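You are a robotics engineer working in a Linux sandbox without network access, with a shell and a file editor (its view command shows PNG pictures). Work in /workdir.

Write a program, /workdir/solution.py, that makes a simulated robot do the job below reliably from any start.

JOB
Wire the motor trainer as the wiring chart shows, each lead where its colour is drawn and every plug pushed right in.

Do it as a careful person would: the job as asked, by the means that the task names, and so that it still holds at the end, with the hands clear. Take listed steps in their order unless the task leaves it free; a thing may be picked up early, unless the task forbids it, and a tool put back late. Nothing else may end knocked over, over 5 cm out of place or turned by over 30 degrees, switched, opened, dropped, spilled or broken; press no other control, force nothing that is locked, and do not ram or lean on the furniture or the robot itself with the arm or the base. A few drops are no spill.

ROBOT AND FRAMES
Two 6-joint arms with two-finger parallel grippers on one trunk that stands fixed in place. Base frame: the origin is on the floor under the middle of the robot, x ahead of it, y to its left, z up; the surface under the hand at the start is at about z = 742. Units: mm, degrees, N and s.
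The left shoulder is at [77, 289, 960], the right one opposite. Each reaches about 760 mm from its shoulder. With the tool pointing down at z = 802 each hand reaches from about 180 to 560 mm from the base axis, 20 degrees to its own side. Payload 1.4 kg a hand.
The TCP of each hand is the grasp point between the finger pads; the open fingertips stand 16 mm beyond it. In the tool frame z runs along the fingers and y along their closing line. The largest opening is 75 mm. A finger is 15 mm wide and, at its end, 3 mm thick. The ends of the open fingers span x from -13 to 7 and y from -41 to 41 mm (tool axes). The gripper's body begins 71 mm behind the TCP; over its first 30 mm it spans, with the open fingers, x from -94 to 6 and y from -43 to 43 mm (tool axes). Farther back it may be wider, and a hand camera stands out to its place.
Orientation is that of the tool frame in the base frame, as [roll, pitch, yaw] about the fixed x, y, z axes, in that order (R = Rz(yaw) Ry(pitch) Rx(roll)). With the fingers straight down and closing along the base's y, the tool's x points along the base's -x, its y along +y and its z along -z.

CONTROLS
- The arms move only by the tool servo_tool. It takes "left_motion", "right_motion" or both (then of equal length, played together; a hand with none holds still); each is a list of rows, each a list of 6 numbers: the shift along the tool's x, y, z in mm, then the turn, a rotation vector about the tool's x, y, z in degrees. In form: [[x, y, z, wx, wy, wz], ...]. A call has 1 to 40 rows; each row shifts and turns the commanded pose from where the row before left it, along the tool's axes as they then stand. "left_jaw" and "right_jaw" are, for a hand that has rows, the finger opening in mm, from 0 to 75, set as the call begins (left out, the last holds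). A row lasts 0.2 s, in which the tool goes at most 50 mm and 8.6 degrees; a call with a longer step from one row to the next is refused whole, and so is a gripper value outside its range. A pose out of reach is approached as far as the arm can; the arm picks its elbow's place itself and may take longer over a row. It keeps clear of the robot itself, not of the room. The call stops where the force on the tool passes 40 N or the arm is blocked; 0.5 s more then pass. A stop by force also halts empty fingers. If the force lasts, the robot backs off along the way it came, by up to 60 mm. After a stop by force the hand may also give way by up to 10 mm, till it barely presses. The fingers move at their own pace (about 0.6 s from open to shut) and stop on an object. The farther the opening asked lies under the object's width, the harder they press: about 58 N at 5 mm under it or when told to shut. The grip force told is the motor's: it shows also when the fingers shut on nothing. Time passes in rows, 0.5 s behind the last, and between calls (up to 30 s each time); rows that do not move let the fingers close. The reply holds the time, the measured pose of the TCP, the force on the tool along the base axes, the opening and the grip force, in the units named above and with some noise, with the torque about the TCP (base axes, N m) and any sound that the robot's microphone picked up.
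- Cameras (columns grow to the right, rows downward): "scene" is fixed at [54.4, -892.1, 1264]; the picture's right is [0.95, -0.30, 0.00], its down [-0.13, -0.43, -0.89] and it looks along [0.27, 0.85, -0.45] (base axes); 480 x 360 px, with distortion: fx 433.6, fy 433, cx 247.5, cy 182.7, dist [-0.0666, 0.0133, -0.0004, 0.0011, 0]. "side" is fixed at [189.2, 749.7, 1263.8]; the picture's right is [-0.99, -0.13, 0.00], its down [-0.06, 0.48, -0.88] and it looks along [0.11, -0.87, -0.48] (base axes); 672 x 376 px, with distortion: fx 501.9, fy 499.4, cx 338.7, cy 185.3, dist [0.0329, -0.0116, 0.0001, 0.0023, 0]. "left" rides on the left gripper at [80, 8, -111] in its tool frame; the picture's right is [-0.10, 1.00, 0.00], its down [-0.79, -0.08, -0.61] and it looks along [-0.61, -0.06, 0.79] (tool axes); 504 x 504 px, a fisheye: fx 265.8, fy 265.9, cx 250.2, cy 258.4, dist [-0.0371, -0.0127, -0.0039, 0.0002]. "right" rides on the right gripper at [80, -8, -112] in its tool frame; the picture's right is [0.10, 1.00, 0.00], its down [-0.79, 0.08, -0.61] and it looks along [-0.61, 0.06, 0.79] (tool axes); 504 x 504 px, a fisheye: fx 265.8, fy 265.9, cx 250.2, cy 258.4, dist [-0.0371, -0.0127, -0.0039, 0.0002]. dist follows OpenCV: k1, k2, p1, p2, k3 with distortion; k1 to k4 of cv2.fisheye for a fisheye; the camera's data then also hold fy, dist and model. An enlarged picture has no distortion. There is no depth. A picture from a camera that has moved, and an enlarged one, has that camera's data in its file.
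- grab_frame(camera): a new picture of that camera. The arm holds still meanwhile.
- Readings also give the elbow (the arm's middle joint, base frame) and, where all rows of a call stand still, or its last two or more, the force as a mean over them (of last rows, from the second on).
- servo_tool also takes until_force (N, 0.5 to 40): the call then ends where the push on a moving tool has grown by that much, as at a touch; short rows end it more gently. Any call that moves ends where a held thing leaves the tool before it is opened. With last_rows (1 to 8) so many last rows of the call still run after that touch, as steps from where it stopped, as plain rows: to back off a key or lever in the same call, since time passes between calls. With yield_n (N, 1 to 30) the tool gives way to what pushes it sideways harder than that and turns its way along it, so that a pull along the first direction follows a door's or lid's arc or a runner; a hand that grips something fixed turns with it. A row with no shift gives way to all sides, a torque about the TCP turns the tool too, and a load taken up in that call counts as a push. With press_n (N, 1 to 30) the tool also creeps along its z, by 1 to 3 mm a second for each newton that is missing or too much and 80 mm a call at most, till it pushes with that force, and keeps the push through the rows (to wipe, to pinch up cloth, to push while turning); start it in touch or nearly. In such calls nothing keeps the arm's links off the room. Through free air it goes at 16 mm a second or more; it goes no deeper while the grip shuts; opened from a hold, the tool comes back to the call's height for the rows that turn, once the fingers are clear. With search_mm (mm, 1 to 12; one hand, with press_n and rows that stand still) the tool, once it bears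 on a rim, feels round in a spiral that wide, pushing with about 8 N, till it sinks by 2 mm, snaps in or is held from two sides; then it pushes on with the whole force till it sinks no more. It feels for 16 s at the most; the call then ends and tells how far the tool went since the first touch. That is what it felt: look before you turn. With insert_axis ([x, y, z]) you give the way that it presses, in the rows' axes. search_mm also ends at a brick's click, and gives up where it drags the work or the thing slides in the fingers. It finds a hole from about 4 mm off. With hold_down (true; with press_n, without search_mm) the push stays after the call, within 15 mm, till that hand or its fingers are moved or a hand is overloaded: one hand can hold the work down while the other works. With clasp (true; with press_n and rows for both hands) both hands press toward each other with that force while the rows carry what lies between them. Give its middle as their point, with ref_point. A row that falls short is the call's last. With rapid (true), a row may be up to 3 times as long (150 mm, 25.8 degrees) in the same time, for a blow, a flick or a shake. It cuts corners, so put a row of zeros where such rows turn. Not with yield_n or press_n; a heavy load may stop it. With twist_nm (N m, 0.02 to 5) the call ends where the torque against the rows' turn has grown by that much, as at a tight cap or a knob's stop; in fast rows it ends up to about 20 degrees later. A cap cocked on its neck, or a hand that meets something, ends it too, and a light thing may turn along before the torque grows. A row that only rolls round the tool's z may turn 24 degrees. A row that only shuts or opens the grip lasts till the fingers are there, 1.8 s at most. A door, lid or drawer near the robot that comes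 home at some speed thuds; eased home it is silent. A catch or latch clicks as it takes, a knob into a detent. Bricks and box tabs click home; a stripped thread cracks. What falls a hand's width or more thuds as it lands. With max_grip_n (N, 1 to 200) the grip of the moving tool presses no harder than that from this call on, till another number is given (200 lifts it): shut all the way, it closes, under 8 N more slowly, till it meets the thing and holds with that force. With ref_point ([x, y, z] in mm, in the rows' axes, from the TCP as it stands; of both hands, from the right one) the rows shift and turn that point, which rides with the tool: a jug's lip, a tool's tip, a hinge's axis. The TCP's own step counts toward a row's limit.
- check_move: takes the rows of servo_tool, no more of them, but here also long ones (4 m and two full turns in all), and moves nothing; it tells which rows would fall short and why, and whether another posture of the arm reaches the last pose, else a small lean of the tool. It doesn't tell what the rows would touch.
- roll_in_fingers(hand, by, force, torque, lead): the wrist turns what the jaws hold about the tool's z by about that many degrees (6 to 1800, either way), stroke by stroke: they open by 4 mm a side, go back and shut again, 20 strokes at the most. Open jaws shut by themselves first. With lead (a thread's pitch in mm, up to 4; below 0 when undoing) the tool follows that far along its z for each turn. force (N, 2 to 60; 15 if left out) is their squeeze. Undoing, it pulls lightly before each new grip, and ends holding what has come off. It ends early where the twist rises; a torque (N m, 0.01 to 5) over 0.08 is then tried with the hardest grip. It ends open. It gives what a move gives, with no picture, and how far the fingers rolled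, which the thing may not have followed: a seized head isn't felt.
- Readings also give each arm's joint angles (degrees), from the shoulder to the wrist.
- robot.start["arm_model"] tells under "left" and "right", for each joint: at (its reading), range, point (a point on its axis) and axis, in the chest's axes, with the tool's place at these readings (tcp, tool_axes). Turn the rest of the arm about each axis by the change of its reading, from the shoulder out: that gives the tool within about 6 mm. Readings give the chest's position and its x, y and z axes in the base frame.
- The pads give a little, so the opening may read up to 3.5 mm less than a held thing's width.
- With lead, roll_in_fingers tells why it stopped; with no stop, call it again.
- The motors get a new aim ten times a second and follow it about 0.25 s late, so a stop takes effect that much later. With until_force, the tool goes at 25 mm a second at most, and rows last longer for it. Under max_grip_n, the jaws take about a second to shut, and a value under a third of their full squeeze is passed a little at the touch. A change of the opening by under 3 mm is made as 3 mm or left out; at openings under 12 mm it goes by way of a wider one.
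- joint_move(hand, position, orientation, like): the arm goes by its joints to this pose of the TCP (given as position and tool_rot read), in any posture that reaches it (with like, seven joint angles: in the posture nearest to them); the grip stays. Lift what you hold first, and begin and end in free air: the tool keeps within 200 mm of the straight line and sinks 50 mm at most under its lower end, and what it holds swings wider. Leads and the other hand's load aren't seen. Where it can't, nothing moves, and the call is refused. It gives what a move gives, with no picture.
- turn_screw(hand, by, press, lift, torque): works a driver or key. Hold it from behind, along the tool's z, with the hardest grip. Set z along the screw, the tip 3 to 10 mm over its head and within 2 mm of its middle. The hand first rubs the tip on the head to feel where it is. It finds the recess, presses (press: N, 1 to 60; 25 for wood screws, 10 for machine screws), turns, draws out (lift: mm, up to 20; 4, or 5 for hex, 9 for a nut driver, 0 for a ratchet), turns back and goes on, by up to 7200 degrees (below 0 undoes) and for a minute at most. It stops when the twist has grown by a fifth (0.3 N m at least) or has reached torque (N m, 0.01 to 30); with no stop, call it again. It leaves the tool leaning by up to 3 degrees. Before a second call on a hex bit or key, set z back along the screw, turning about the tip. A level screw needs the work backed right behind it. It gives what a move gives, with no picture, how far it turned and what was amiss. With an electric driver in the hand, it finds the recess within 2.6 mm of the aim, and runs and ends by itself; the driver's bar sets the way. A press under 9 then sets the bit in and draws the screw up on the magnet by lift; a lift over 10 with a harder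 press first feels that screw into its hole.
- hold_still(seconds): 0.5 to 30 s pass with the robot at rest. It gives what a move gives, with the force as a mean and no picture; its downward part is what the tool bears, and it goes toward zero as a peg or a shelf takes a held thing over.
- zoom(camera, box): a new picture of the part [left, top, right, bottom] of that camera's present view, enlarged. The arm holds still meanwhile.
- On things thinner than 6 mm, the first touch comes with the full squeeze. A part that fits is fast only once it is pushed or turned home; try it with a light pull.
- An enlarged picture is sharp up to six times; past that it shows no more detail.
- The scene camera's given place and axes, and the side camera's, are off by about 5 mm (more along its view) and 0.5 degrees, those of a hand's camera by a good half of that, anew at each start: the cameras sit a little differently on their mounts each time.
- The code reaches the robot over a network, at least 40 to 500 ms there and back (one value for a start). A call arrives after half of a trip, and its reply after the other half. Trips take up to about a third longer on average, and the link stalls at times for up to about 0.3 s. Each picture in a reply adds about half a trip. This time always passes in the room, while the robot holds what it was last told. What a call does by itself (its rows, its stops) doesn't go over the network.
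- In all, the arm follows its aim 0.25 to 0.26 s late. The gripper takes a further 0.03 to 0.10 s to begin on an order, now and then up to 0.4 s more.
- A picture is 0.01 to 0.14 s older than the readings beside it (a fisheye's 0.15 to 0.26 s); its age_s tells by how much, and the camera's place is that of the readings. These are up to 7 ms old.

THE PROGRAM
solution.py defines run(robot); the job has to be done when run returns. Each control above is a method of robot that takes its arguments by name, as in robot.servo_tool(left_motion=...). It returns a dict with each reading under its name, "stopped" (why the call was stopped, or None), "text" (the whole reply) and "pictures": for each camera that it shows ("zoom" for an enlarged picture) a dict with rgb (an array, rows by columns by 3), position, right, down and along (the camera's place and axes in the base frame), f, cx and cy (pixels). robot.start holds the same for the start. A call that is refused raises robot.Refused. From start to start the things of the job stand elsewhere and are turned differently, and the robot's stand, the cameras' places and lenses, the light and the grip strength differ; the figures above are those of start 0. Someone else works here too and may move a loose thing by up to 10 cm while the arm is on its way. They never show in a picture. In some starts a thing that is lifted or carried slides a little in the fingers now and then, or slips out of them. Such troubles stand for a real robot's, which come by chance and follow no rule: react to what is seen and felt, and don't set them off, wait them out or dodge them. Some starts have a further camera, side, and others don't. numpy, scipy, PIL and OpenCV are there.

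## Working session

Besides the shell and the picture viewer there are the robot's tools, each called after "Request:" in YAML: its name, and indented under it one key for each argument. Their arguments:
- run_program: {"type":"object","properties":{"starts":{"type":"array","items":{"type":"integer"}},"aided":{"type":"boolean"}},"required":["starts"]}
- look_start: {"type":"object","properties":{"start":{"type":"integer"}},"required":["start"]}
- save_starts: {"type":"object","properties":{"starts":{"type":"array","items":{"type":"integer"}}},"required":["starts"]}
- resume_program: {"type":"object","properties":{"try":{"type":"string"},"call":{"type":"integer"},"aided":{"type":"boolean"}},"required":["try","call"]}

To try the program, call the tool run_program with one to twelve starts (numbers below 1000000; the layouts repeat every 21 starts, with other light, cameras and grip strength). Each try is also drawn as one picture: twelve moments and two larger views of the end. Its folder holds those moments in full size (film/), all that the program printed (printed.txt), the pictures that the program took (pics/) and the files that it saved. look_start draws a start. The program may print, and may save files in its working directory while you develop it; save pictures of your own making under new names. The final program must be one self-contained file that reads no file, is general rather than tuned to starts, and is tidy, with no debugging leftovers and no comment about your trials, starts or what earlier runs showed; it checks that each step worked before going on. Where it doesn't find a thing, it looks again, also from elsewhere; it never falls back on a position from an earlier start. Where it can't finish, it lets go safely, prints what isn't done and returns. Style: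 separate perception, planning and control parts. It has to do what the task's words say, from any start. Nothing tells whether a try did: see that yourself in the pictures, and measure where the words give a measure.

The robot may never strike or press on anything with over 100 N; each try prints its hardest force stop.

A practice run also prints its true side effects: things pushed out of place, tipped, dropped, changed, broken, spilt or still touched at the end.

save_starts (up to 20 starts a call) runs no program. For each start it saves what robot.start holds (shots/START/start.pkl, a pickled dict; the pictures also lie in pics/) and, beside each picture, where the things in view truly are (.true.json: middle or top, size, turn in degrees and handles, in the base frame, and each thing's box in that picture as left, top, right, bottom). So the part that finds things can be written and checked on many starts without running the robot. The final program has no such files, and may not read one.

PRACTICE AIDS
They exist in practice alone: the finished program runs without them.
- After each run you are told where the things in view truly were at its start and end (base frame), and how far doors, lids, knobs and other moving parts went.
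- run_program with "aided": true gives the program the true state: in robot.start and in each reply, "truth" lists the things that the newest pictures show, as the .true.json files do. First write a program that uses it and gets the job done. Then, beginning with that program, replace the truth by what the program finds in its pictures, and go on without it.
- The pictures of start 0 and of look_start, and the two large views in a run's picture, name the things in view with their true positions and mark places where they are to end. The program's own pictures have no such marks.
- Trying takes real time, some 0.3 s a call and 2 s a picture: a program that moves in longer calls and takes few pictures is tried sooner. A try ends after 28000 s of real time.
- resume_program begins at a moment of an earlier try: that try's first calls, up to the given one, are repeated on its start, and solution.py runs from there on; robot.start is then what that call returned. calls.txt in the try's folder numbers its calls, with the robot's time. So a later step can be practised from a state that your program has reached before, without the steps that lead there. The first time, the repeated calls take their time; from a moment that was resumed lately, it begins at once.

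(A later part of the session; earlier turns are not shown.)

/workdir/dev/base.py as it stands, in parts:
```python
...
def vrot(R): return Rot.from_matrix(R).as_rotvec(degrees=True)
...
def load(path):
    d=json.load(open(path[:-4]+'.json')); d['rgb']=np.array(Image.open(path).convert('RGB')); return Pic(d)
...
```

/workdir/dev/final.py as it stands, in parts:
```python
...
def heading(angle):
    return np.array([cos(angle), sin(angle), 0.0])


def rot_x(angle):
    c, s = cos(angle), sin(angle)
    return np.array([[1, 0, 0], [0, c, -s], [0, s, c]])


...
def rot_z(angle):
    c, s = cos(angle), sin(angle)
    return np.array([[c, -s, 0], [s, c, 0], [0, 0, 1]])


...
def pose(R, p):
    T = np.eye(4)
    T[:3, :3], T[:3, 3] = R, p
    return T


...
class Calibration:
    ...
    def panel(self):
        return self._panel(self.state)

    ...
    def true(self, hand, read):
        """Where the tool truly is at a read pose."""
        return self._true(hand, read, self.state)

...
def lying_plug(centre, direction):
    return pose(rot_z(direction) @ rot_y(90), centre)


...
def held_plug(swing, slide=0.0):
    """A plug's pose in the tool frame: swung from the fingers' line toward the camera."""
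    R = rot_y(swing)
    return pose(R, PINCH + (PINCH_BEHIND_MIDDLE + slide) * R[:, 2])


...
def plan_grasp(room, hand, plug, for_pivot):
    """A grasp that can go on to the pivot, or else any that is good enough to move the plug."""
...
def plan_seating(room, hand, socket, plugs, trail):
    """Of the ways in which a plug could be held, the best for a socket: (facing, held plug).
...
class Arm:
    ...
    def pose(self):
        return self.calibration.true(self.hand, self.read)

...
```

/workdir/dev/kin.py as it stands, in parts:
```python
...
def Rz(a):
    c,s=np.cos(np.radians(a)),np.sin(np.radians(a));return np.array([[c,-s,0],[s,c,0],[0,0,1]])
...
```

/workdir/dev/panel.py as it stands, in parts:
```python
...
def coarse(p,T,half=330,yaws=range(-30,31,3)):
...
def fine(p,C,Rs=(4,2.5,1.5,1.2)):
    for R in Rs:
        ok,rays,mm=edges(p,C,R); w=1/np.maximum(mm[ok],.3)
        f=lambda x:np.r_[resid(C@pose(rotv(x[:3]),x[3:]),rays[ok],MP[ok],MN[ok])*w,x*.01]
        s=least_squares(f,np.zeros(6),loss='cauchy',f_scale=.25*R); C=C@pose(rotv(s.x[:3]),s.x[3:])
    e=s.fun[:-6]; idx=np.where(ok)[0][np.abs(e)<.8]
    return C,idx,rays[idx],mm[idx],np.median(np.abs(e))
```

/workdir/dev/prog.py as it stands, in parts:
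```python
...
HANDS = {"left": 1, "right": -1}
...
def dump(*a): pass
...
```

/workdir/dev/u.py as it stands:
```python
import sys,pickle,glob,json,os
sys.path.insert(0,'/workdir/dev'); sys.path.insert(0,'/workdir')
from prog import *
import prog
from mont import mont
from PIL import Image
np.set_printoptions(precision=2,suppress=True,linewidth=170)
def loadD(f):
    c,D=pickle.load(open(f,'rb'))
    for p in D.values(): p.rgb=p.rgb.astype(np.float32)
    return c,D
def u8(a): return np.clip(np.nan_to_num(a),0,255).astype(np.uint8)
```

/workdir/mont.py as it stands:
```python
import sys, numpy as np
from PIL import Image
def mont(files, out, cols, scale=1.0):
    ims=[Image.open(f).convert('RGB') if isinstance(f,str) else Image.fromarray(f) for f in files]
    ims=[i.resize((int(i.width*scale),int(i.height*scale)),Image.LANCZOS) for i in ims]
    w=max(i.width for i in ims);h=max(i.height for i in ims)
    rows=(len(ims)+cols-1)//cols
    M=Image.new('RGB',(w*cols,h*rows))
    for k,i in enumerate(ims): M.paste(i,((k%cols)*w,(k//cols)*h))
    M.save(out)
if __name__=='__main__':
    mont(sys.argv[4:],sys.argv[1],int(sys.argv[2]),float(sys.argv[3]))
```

```bash
cd /workdir; ls shots/0 shots/0/pics; python3 - <<'E'
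import json,glob
seen={}
for f in glob.glob('/workdir/shots/5/pics/*.true.json'):
    d=json.load(open(f))
    for t in (d if isinstance(d,list) else d.get('things',d)):
        seen[(t['name'],tuple(t.get('centre',t.get('middle',[0]))))]=t
for k,t in seen.items():
    if 'plug' not in k[0] and 'lead' not in k[0] or 'red' in k[0]: print({a:b for a,b in t.items() if a!='box'})
E
grep -ln "true.json" dev/*.py
```

```text
shots/0:
pics
start.pkl

shots/0/pics:
000_left.json
000_left.png
000_left.true.json
000_right.json
000_right.png
000_right.true.json
000_scene.json
000_scene.png
000_scene.true.json
000_side.json
000_side.png
000_side.true.json
{'name': 'red patch lead', 'centre': [413.0, 271.0, 745.0], 'corners': [[385.0, 324.0, 744.0], [409.0, 198.0, 748.0], [450.0, 209.0, 748.0], [411.0, 332.0, 744.0]], 'top_z': 748.0}
{'name': 'red plug', 'centre': [416.0, 174.0, 748.0], 'size': [12.0, 12.0, 54.0], 'yaw': 15.0, 'tilt': 90, 'foot_top_z': [742.0, 754.0]}
{'name': 'red plug', 'centre': [456.0, 184.0, 748.0], 'size': [12.0, 12.0, 54.0], 'yaw': 15.0, 'tilt': 90, 'foot_top_z': [742.0, 754.0]}
```

```bash
cd /workdir; python3 - <<'E'
import json,glob
names={}
for f in glob.glob('/workdir/shots/*/pics/*.true.json'):
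    for t in json.load(open(f)): names.setdefault(t['name'],t)
print(list(names))
E
grep -l "shots" dev/*.py; ls runs/017_start9; head -c 600 runs/017_start9/log.txt; ls runs/015_start9
```

```text
dev/kin.py
dev/t5.py
D.pkl
calls.txt
film
film.png
log.txt
pics
printed.txt
solution.py
  track 135 87 0.20331947738726164
  track 241 185 0.176614658906016
  fix left [-89.45 -23.84  60.68  -0.1    1.79  -2.81] [0.72 0.76 0.89 0.21 0.22 0.17]
     chi 1.0276991353482987 [497.3  -85.23   2.4 ]
  track 433 353 0.173339174827881
  fix left [ 0.03 -2.18  0.8   0.22  0.06  0.09] [0.53 0.55 0.54 0.17 0.17 0.15]
     chi 0.8101464450575138 [496.98 -84.42   2.12]
  track 564 494 0.10738941040601219
  fix left [-0.4   2.46  0.44  0.43 -0.55 -0.03] [0.53 0.52 0.52 0.16 0.17 0.15]
     chi 3.1979684979373495 [498.95 -81.22   3.44]
  track 428 381 0.1160123528721089
  fix left [-0.97  0.24 calls.txt
film
film.png
log.txt
pics
printed.txt
solution.pyTraceback (most recent call last):
  File "<stdin>", line 4, in <module>
TypeError: string indices must be integers, not 'str'
```

```bash
cd /workdir; python3 - <<'E'
import pickle,numpy as np
for s in range(20):
    d=pickle.load(open('/workdir/shots/%d/start.pkl'%s,'rb'))
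    if s==0: print([k for k in d])
    break
import json,glob
names={}
for f in glob.glob('/workdir/shots/*/pics/*.true.json'):
    d=json.load(open(f)); d=d if isinstance(d,list) else d.get('things',[])
    for t in d: names.setdefault(t['name'],t)
print(list(names)); print([ {k:v for k,v in t.items() if k!='box'} for n,t in names.items() if 'plug' not in n and 'lead' not in n])
E
grep -n "shots" dev/t5.py | head; sed -n 1,30p dev/t5.py
```

```text
['stopped', 'text', 'clock', 'left_position', 'left_tool_rot', 'left_force', 'left_moment', 'left_finger_gap', 'left_finger_force', 'left_joint angles', 'left_elbow', 'right_position', 'right_tool_rot', 'right_force', 'right_moment', 'right_finger_gap', 'right_finger_force', 'right_joint angles', 'right_elbow', 'chest position', 'chest axes', 'pictures', 'arm_model']
['red patch lead', 'red plug', 'black patch lead', 'black plug', 'yellow patch lead', 'yellow plug', 'green patch lead', 'green plug', 'blue patch lead', 'blue plug', 'orange patch lead']
[]
5:    d=pickle.load(open(f'../shots/{s}/start.pkl','rb')); out=[]
from panel import *
L=pickle.load(open('../runs/005_start0/log.pkl','rb')); sc=Pic(L[-1][2]); sd=Pic(L[-2][2])
for z in (880,890,900): print(z,sc.hit([138,253],z),sc.hit([222,299],z),sc.hit([39,332],z),sd.hit([1755-1344,640-540],z),sd.hit([1753-1344,900-540],z))
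for s in range(20):
    d=pickle.load(open(f'../shots/{s}/start.pkl','rb')); out=[]
    for c in ('scene','side','left','right'):
        p=Pic(d['pictures'][c]); W=pose(Rz(-90),[440,0,790])
        try:
            C,m=coarse(p,inv(W)@p.T,yaws=range(-21,22,3)); C,idx,_,_,e=fine(p,C); X=p.T@inv(C)
            if len(idx)>250 and e<.3: out.append('%s %s %.0f'%(c[:2],X[:3,3].round(),vrot(X[:3,:3]@Rz(90))[2]))
        except Exception as e: pass
    print(s,' | '.join(out))
```

```bash
cd /workdir/dev; cat > mklay.py <<'E'
from panel import *
import json,glob
out={}
for s in range(20):
    d=pickle.load(open(f'../shots/{s}/start.pkl','rb')); est=[]
    for c in ('scene','side','left','right'):
        if c not in d['pictures']: continue
        p=Pic(d['pictures'][c]); W=pose(Rz(-90),[440,0,790])
        try:
            C,m=coarse(p,inv(W)@p.T,yaws=range(-21,22,3)); C,idx,_,_,e=fine(p,C); X=p.T@inv(C)
            if len(idx)>250 and e<.3 and abs(X[2,3]-792)<40: est.append([*X[:2,3],vrot(X[:3,:3]@Rz(90))[2]])
        except Exception as e: pass
    T={}
    for f in glob.glob(f'../shots/{s}/pics/*.true.json'):
        j=json.load(open(f)); j=j if isinstance(j,list) else j.get('things',[])
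        for t in j: T[(t['name'],tuple(t['centre']))]=t
    plugs=[]
    for (n,c),t in T.items():
        if n.endswith('plug'):
            L=[u for (m,_),u in T.items() if m==n.split()[0]+' patch lead']
            a=t['yaw']+90
            if L and np.dot([np.cos(np.radians(a)),np.sin(np.radians(a))],np.array(c[:2])-L[0]['centre'][:2])<0: a+=180
            plugs.append((n.split()[0],c,(a+180)%360-180))
    out[s]=dict(box=np.median(est,0) if est else None,plugs=sorted(plugs),leads={n.split()[0]:t for (n,c),t in T.items() if 'lead' in n})
    print(s,None if not est else np.median(est,0).round(),len(est),' '.join('%s(%d,%d|%d)'%(n[:3],c[0],c[1],a) for n,c,a in sorted(plugs)[::2]),'ora',out[s]['leads'].get('orange',{}).get('centre'))
pickle.dump(out,open('layouts.pkl','wb'))
E
timeout 560 python3 mklay.py 2>&1 | grep -v Warn
```

```text
0 [393. -83.   8.] 3 bla(329,126|-94) blu(352,-319|81) gre(234,-287|101) red(250,156|-108) yel(467,177|-119) ora [425.0, -369.0, 745.0]
1 [339. -76.  -8.] 3 bla(274,138|-98) blu(287,-310|80) gre(210,-321|86) red(195,123|-78) yel(430,157|-95) ora [419.0, -384.0, 745.0]
2 [460.  19.  -3.] 1 bla(418,228|-90) blu(381,-216|90) gre(296,-210|100) red(314,264|-75) yel(509,221|-75) ora [492.0, -317.0, 745.0]
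3 [397. -38.  -3.] 2 bla(388,177|-96) blu(400,-241|130) gre(316,-252|115) red(308,222|-84) yel(499,203|-104) ora [515.0, -321.0, 745.0]
4 [435. -79.   3.] 2 bla(405,128|-102) blu(400,-286|89) gre(321,-316|106) red(293,164|-87) yel(507,167|-87) ora [522.0, -422.0, 745.0]
5 [511. -30.   7.] 1 bla(507,186|-88) blu(497,-266|87) gre(422,-255|100) red(416,174|-75) yel(665,174|-96) ora [605.0, -366.0, 745.0]
6 [431.   8.  -6.] 3 bla(408,243|-96) blu(404,-188|95) gre(317,-211|126) red(326,234|-76) yel(517,242|-100) ora [501.0, -320.0, 745.0]
7 [363.  18.   1.] 2 bla(344,260|-85) blu(361,-199|102) gre(272,-232|101) red(235,244|-91) yel(468,235|-97) ora [480.0, -286.0, 745.0]
8 [336. -79.   3.] 3 bla(299,129|-81) blu(319,-311|90) gre(226,-288|90) red(217,132|-95) yel(419,147|-83) ora [400.0, -369.0, 745.0]
9 [506. -87.   4.] 1 bla(508,140|-96) blu(518,-328|90) gre(397,-303|113) red(427,129|-98) yel(653,122|-94) ora [580.0, -384.0, 745.0]
10 [332.  26.   0.] 2 bla(358,225|-87) blu(358,-224|98) gre(278,-187|92) red(270,272|-110) yel(453,234|-99) ora [506.0, -150.0, 745.0]
11 [484.  10.  -4.] 2 bla(428,269|-93) blu(445,-211|111) gre(344,-217|87) red(342,264|-118) yel(601,237|-114) ora [599.0, -305.0, 745.0]
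12 [321. -34.  -9.] 2 bla(295,219|-120) blu(308,-271|102) gre(206,-239|73) red(176,171|-90) yel(398,223|-113) ora [382.0, -372.0, 746.0]
13 [431. -12.   1.] 1 bla(376,214|-102) blu(399,-247|80) gre(295,-229|100) red(290,202|-101) yel(553,172|-68) ora [467.0, -350.0, 745.0]
14 [377.  69.   5.] 2 bla(352,273|-89) blu(359,-142|89) gre(259,-178|98) red(278,305|-95) yel(442,327|-98) ora [478.0, -248.0, 745.0]
15 [387. -40.  -9.] 3 bla(361,221|-116) blu(326,-264|82) gre(228,-242|87) red(270,185|-86) yel(450,214|-84) ora [427.0, -343.0, 745.0]
16 None 0 bla(407,213|-101) blu(380,-270|88) gre(290,-253|87) red(321,199|-71) yel(502,196|-99) ora [519.0, -360.0, 745.0]
17 [458.  10.   8.] 2 bla(382,260|-84) blu(405,-198|88) gre(319,-190|71) red(297,246|-93) yel(507,249|-76) ora [509.0, -291.0, 745.0]
18 None 0 bla(340,169|-106) blu(456,-217|98) gre(361,-205|103) red(356,265|-108) yel(607,218|-66) ora [544.0, -298.0, 747.0]
19 [347. -89. -10.] 2 bla(301,171|-105) blu(312,-297|84) gre(224,-312|90) red(187,154|-87) yel(399,155|-86) ora [427.0, -385.0, 745.0]
```

```bash
cd /workdir/dev; cat > t15.py <<'E'
from u import *
import harness
L=pickle.load(open('layouts.pkl','rb'))
def job():
    u=pickle.Unpickler(open('/workdir/runs/018_start0/ck/0025.pkl','rb')); u.persistent_load=lambda i:None; return u.load()
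j=job(); print(j.calibration.panel[:3,3],j.room.chart[:3,3])
for r in sorted(glob.glob('/workdir/runs/01[47]_*/D.pkl')):
    l=[x for x in open(os.path.dirname(r)+'/log.txt') if 'chart' in x]; c,_=pickle.load(open(r,'rb')); print(r[-22:-6],c.state[-3:],l[:1])
W={'left':[0,4,1,6,2,8],'right':[3,9,5,10,7,11]}
L[16]['box']=[430,-30,0]; L[18]['box']=[500,10,0]
for s,d in L.items():
    j.calibration.state[-3:]=d['box']; j.room.chart=pose(rot_z(-90)@rot_x(76),j.calibration.panel[:3,3]+[160,-10,130]); out=[]
    for h in W:
        for k in W[h]:
            ok=[sw for sw in (10,16,22,28,34,40) if plan_seating(j.room,h,k,[held_plug(sw)],np.array([400,300.*HANDS[h],0]))]
            if len(ok)<6: out.append('%s%d:%s'%(h[0],k,ok))
    bad=[(n,c[:2]) for n,c,a in d['plugs'] if plan_grasp(j.room,'left' if c[1]>d['box'][1] else 'right',lying_plug(np.array(c)-4*heading(a),a),True) is None]
    print(s,np.round(d['box']),' '.join(out),'| nograsp',bad)
E
timeout 560 python3 t15.py
```

```text
[391.7 -64.2 792. ] [ 551.4 -112.4  920.6]
runs/014_start12 [308.8 -34.2  -4.9] ['chart left 57.68774177190852 [ 342.59   48.64 1047.23]\n']
/runs/014_start5 [514.2 -26.4   7.9] ['chart left 63.58750666469885 [ 539.77  104.12 1047.5 ]\n']
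runs/017_start10 [335.2  31.6   0.5] ['chart left 54.213118214333846 [ 350.67  105.32 1048.67]\n']
runs/017_start18 [513.8  10.3   0.6] ['chart left 61.992580191246105 [ 545.35  109.82 1049.22]\n']
runs/017_start19 [349.5 -74.7  -7.5] ['chart left 58.151321134291294 [ 388.57   -1.66 1048.52]\n']
/runs/017_start3 [412.2 -18.4  -2.4] ['chart left 67.64284541257014 [ 443.51   59.87 1049.27]\n']
runs/017_start33 [304.7 -38.8  -5.7] ['chart left 56.28209457471306 [ 342.05   37.1  1048.2 ]\n']
/runs/017_start9 [492.8 -84.    3.1] ['chart left 54.58782623469736 [ 526.58   28.55 1048.32]\n']
0 [393. -83.   8.] l4:[16, 22, 28, 34, 40] | nograsp [('yellow', (503.0, 155.0))]
1 [339. -76.  -8.]  | nograsp [('yellow', (471.0, 153.0))]
2 [460.  19.  -3.] l4:[16, 22, 28, 34, 40] r3:[16, 22, 28, 34, 40] r5:[22, 28, 34, 40] | nograsp []
3 [397. -38.  -3.]  | nograsp [('yellow', (539.0, 191.0))]
4 [435. -79.   3.] l4:[22, 28, 34, 40] l6:[16, 22, 28, 34, 40] | nograsp []
5 [511. -30.   7.] l0:[16, 22, 28, 34, 40] l4:[28, 34, 40] l1:[22, 28, 34, 40] l6:[22, 28, 34, 40] r3:[16, 22, 28, 34, 40] r5:[28, 34, 40] r7:[16, 22, 28, 34, 40] | nograsp [('yellow', (665.0, 174.0)), ('yellow', (706.0, 169.0))]
6 [431.   8.  -6.] r3:[16, 22, 28, 34, 40] | nograsp [('yellow', (558.0, 234.0))]
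7 [363.  18.   1.]  | nograsp [('yellow', (468.0, 235.0)), ('yellow', (509.0, 228.0))]
8 [336. -79.   3.]  | nograsp [('yellow', (460.0, 151.0))]
9 [506. -87.   4.] l0:[22, 28, 34, 40] l4:[34, 40] l1:[28, 34, 40] l6:[28, 34, 40] l8:[16, 22, 28, 34, 40] r5:[16, 22, 28, 34, 40] | nograsp [('yellow', (653.0, 122.0)), ('yellow', (695.0, 118.0))]
10 [332.  26.   0.]  | nograsp [('yellow', (453.0, 234.0)), ('yellow', (494.0, 227.0))]
11 [484.  10.  -4.] l4:[22, 28, 34, 40] l1:[16, 22, 28, 34, 40] r3:[22, 28, 34, 40] r5:[22, 28, 34, 40] r7:[16, 22, 28, 34, 40] | nograsp [('yellow', (601.0, 237.0)), ('yellow', (638.0, 218.0))]
12 [321. -34.  -9.]  | nograsp [('red', (176.0, 171.0)), ('yellow', (436.0, 206.0))]
13 [431. -12.   1.]  | nograsp [('yellow', (553.0, 172.0)), ('yellow', (592.0, 187.0))]
14 [377.  69.   5.] r3:[16, 22, 28, 34, 40] | nograsp []
15 [387. -40.  -9.]  | nograsp []
16 [430 -30   0] l4:[16, 22, 28, 34, 40] | nograsp [('yellow', (543.0, 189.0))]
17 [458.  10.   8.] l4:[16, 22, 28, 34, 40] r5:[22, 28, 34, 40] | nograsp []
18 [500  10   0] l4:[22, 28, 34, 40] l1:[16, 22, 28, 34, 40] l6:[16, 22, 28, 34, 40] r3:[22, 28, 34, 40] r5:[28, 34, 40] r7:[16, 22, 28, 34, 40] | nograsp [('yellow', (607.0, 218.0)), ('yellow', (645.0, 235.0))]
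19 [347. -89. -10.]  | nograsp [('red', (187.0, 154.0))]
```

```bash
cd /workdir/dev; cat > t16.py <<'E'
from u import *
import harness
L=pickle.load(open('layouts.pkl','rb'))
def job():
    u=pickle.Unpickler(open('/workdir/runs/018_start0/ck/0025.pkl','rb')); u.persistent_load=lambda i:None; return u.load()
j=job()
S=dict(r=[0,4],k=[1,6],y=[2,8],g=[9,3],b=[10,5],o=[11,7])
L[16]['box']=[430,-30,0]; L[18]['box']=[514,10,0]
for s in (5,9,11,18,14,12):
  d=L[s]
  for order in ('rkygbo','rkboyg'):
    j.calibration.state[-3:]=d['box']; j.room.chart=pose(rot_z(-90)@rot_x(76),j.calibration.panel[:3,3]+[160,-10,130]); out=[]; j.room.plugged={}
    for c in order:
        h='left' if c in 'rky' else 'right'
        for k in S[c]:
            ok=[sw for sw in (10,16,22,28,34,40,46) if plan_seating(j.room,h,k,[held_plug(sw)],np.array([400,300.*HANDS[h],0]))]
            out.append('%d:%s'%(k,'%d-%d'%(ok[0],ok[-1]) if ok else 'NONE')); j.room.plugged[k]=c
    print(s,order,' '.join(out))
for s,d in L.items():
  out=[]
  for back in (150,200):
    j.calibration.state[-3:]=d['box']; j.room.chart=pose(rot_z(-90)@rot_x(76),j.calibration.panel[:3,3]+[back,-10,130]); j.room.plugged={}
    for n,c,a in d['plugs']:
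        P=lying_plug(np.array(c)-4*heading(a),a); h='left' if c[1]>d['box'][1] else 'right'
        if plan_grasp(j.room,h,P,True) is None:
            g=plan_grasp(j.room,h,P,False); out.append('%d %s%d:%s'%(back,n[:3],c[0],g and round(g.cost)))
  print(s,out)
E
timeout 580 python3 t16.py
```

```text
5 rkygbo 0:16-46 4:28-46 1:22-46 6:22-46 2:10-46 8:10-46 9:10-46 3:16-46 10:10-46 5:28-46 11:10-46 7:16-46
5 rkboyg 0:16-46 4:28-46 1:22-46 6:22-46 10:10-46 5:28-46 11:10-46 7:16-46 2:10-46 8:10-46 9:10-46 3:16-46
9 rkygbo 0:22-46 4:34-46 1:28-46 6:28-46 2:10-46 8:16-46 9:10-46 3:10-46 10:10-46 5:16-46 11:10-46 7:10-46
9 rkboyg 0:22-46 4:34-46 1:28-46 6:28-46 10:10-46 5:16-46 11:10-46 7:10-46 2:10-46 8:16-46 9:10-46 3:10-46
11 rkygbo 0:10-46 4:22-46 1:16-46 6:10-46 2:10-46 8:10-46 9:10-46 3:22-46 10:10-46 5:22-46 11:10-46 7:16-46
11 rkboyg 0:10-46 4:22-46 1:16-46 6:10-46 10:10-46 5:22-46 11:10-46 7:16-46 2:10-46 8:10-46 9:10-46 3:22-46
18 rkygbo 0:16-46 4:28-46 1:16-46 6:16-46 2:10-46 8:10-46 9:10-46 3:22-46 10:10-46 5:28-46 11:10-46 7:22-46
18 rkboyg 0:16-46 4:28-46 1:16-46 6:16-46 10:10-46 5:28-46 11:10-46 7:22-46 2:10-46 8:10-46 9:10-46 3:22-46
14 rkygbo 0:10-46 4:10-46 1:10-46 6:10-46 2:10-46 8:10-46 9:10-46 3:16-46 10:10-46 5:10-46 11:10-46 7:10-46
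14 rkboyg 0:10-46 4:10-46 1:10-46 6:10-46 10:10-46 5:10-46 11:10-46 7:10-46 2:10-46 8:10-46 9:10-46 3:16-46
12 rkygbo 0:10-46 4:10-46 1:10-46 6:10-46 2:10-46 8:10-46 9:10-46 3:10-46 10:10-46 5:10-46 11:10-46 7:10-46
12 rkboyg 0:10-46 4:10-46 1:10-46 6:10-46 10:10-46 5:10-46 11:10-46 7:10-46 2:10-46 8:10-46 9:10-46 3:10-46
0 ['150 yel503:18']
1 ['150 yel471:None']
2 ['150 yel550:13']
3 ['150 yel539:None', '200 yel539:13']
4 []
5 ['150 yel665:None', '150 yel706:None', '200 yel665:None', '200 yel706:None']
6 ['150 yel558:None', '200 yel558:12']
7 ['150 yel468:None', '150 yel509:None', '200 yel509:None']
8 ['150 yel460:None']
9 ['150 yel653:None', '150 yel695:None', '200 yel653:None', '200 yel695:None']
10 ['150 yel453:None', '150 yel494:None', '200 yel494:None']
11 ['150 yel601:None', '150 yel638:None', '200 yel638:None']
12 ['150 red176:24', '150 yel436:9', '200 red176:24']
13 ['150 yel553:None', '150 yel592:None', '200 yel592:None']
14 []
15 []
16 ['150 yel543:None']
17 []
18 ['150 yel607:19', '150 yel645:None']
19 ['150 red187:8', '200 red187:8']
```

```bash
cd /workdir; ls; wc -l src/*.py; cat build.py; cat dev/harness.py; cat lg; cat src/ed.py 2>/dev/null || cat ed.py
```

```text
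build.py
dev
ed.py
lg
mont.py
pics
runs
shots
solution.py
src
start0
v
  203 src/a_geometry.py
  293 src/b_panel.py
   64 src/c_chart.py
  265 src/d_plugs.py
  114 src/h_room.py
  183 src/i_plans.py
   99 src/m_arm.py
  189 src/n_skills.py
  175 src/z_job.py
 1585 total
import glob,sys,re
src=''.join(open(f).read() for f in sorted(glob.glob('/workdir/src/[a-z]_*.py')))
open('/workdir/dev/prog.py','w').write(src+'\n\ndef note(*a): pass\ndef show(*a,**k): pass\ndef checkpoint(*a): pass\ndef dump(*a): pass\ndef context(**k): pass\n')
final=''.join(l for l in src.splitlines(True) if not l.rstrip().endswith('#dev'))
open('/workdir/dev/final.py','w').write(final)
import sys,pickle,json,os,traceback,time,glob
sys.path.insert(0,'/workdir/dev'); sys.path.insert(0,'/workdir')
import prog
from prog import *
from PIL import Image
np.set_printoptions(precision=1,suppress=True,linewidth=220,legacy='1.25')
class Wrap:
    def __init__(s,rb,n=0): s.rb=rb; s.n=n; s.start=rb.start; s.Refused=rb.Refused; s.last=rb.start; s.truth=None
    def __getattr__(s,k):
        def f(**kw):
            r=getattr(s.rb,k)(**kw); s.n+=1
            if 'clock' in r: s.last=r
            if r.get('truth'): s.truth=r['truth']
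            if r.get('heard') and 'snap' not in str(r['heard']): prog.note('HEARD',r['heard'])
            return r
        return f
class Pk(pickle.Pickler):
    def persistent_id(s,o): return 'R' if isinstance(o,Wrap) else None
def go(robot,resume=None,then=None,limit=None):
    R=Wrap(robot); f=open('log.txt','w'); os.makedirs('fits',exist_ok=True); os.makedirs('ck',exist_ok=True); cnt=[0]; last={}
    def note(*a): print('%4d'%R.n,*[round(float(x),2) if isinstance(x,float) else x for x in a],file=f,flush=True)
    def show(kind,*a):
        if kind!='fit': return
        pics,plug,edges,found=a; p=pics[0]; im=np.clip(p.rgb,0,255).astype(np.uint8).copy(); pts=edges[0][0]
        for u,ok in zip(p.project(apply(plug,pts)),found): cv2.circle(im,tuple(np.int32(u*16)),14,(0,255,255) if ok else (255,0,255),-1,8,4)
        k=last[R.n]=last.get(R.n,-1)+1; Image.fromarray(im).save('fits/%04d_%d.jpg'%(R.n,k),quality=88)
        if k==0:
            q=copy.copy(p); q.rgb=p.rgb.astype(np.uint8); pickle.dump((q,plug),open('fits/%04d.pkl'%R.n,'wb'))
    ctx={}
    def dump(tag,p,*a):
        q=copy.copy(p); q.rgb=p.rgb.astype(np.uint8); c=dict(ctx); cal=c.pop('calibration',None)
        pickle.dump(dict(c,tag=tag,pic=q,a=a,panel=cal and cal.panel,truth=R.truth),open('fits/d%04d_%s.pkl'%(R.n,tag),'wb'))
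    prog.dump=dump; prog.context=lambda **k:ctx.update(k)
    class Done(Exception): pass
    def checkpoint(job,tag,*a):
        note('==',tag,*a,'t=%.0f'%R.last['clock'],dict(job.room.plugged)); Pk(open('ck/%04d.pkl'%R.n,'wb')).dump(job)
        if tag=='plug':
            cnt[0]+=1
            if limit and cnt[0]>limit: raise Done
    prog.note,prog.show,prog.checkpoint=note,show,checkpoint; t0=time.time()
    try:
        if resume:
            u=pickle.Unpickler(open(resume,'rb')); u.persistent_load=lambda i:R; job=u.load(); R.n=int(os.path.basename(resume)[:4])
            then(job,R) if then else job.wire()
        else: prog.run(R)
    except Done: pass
    except Exception: traceback.print_exc(file=f); print('ERR')
    note('END real %.0f cpu %.0f'%(time.time()-t0,time.process_time())); f.flush()
#!/bin/bash
# lg RUN [from] [to]
d=$(ls -d /workdir/runs/$1* | head -1); grep -vE " (track|fix|chi) " $d/log.txt | awk -v a=${2:-0} -v b=${3:-99999} '($1+0>=a && $1+0<=b) || $1+0==0' | sed 's/array//g; s/  */ /g; s/\[ /[/g' | cut -c1-190
def sub(f,a,b,n=1):
    f='/workdir/src/'+f if '/' not in f else f
    s=open(f).read(); assert a in s,(f,a); open(f,'w').write(s.replace(a,b,n))
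def cut(f,start,end,new):
    f='/workdir/src/'+f if '/' not in f else f
    s=open(f).read(); i=s.index(start); j=s.index(end,i) if end else len(s); open(f,'w').write(s[:i]+new+s[j:])
```

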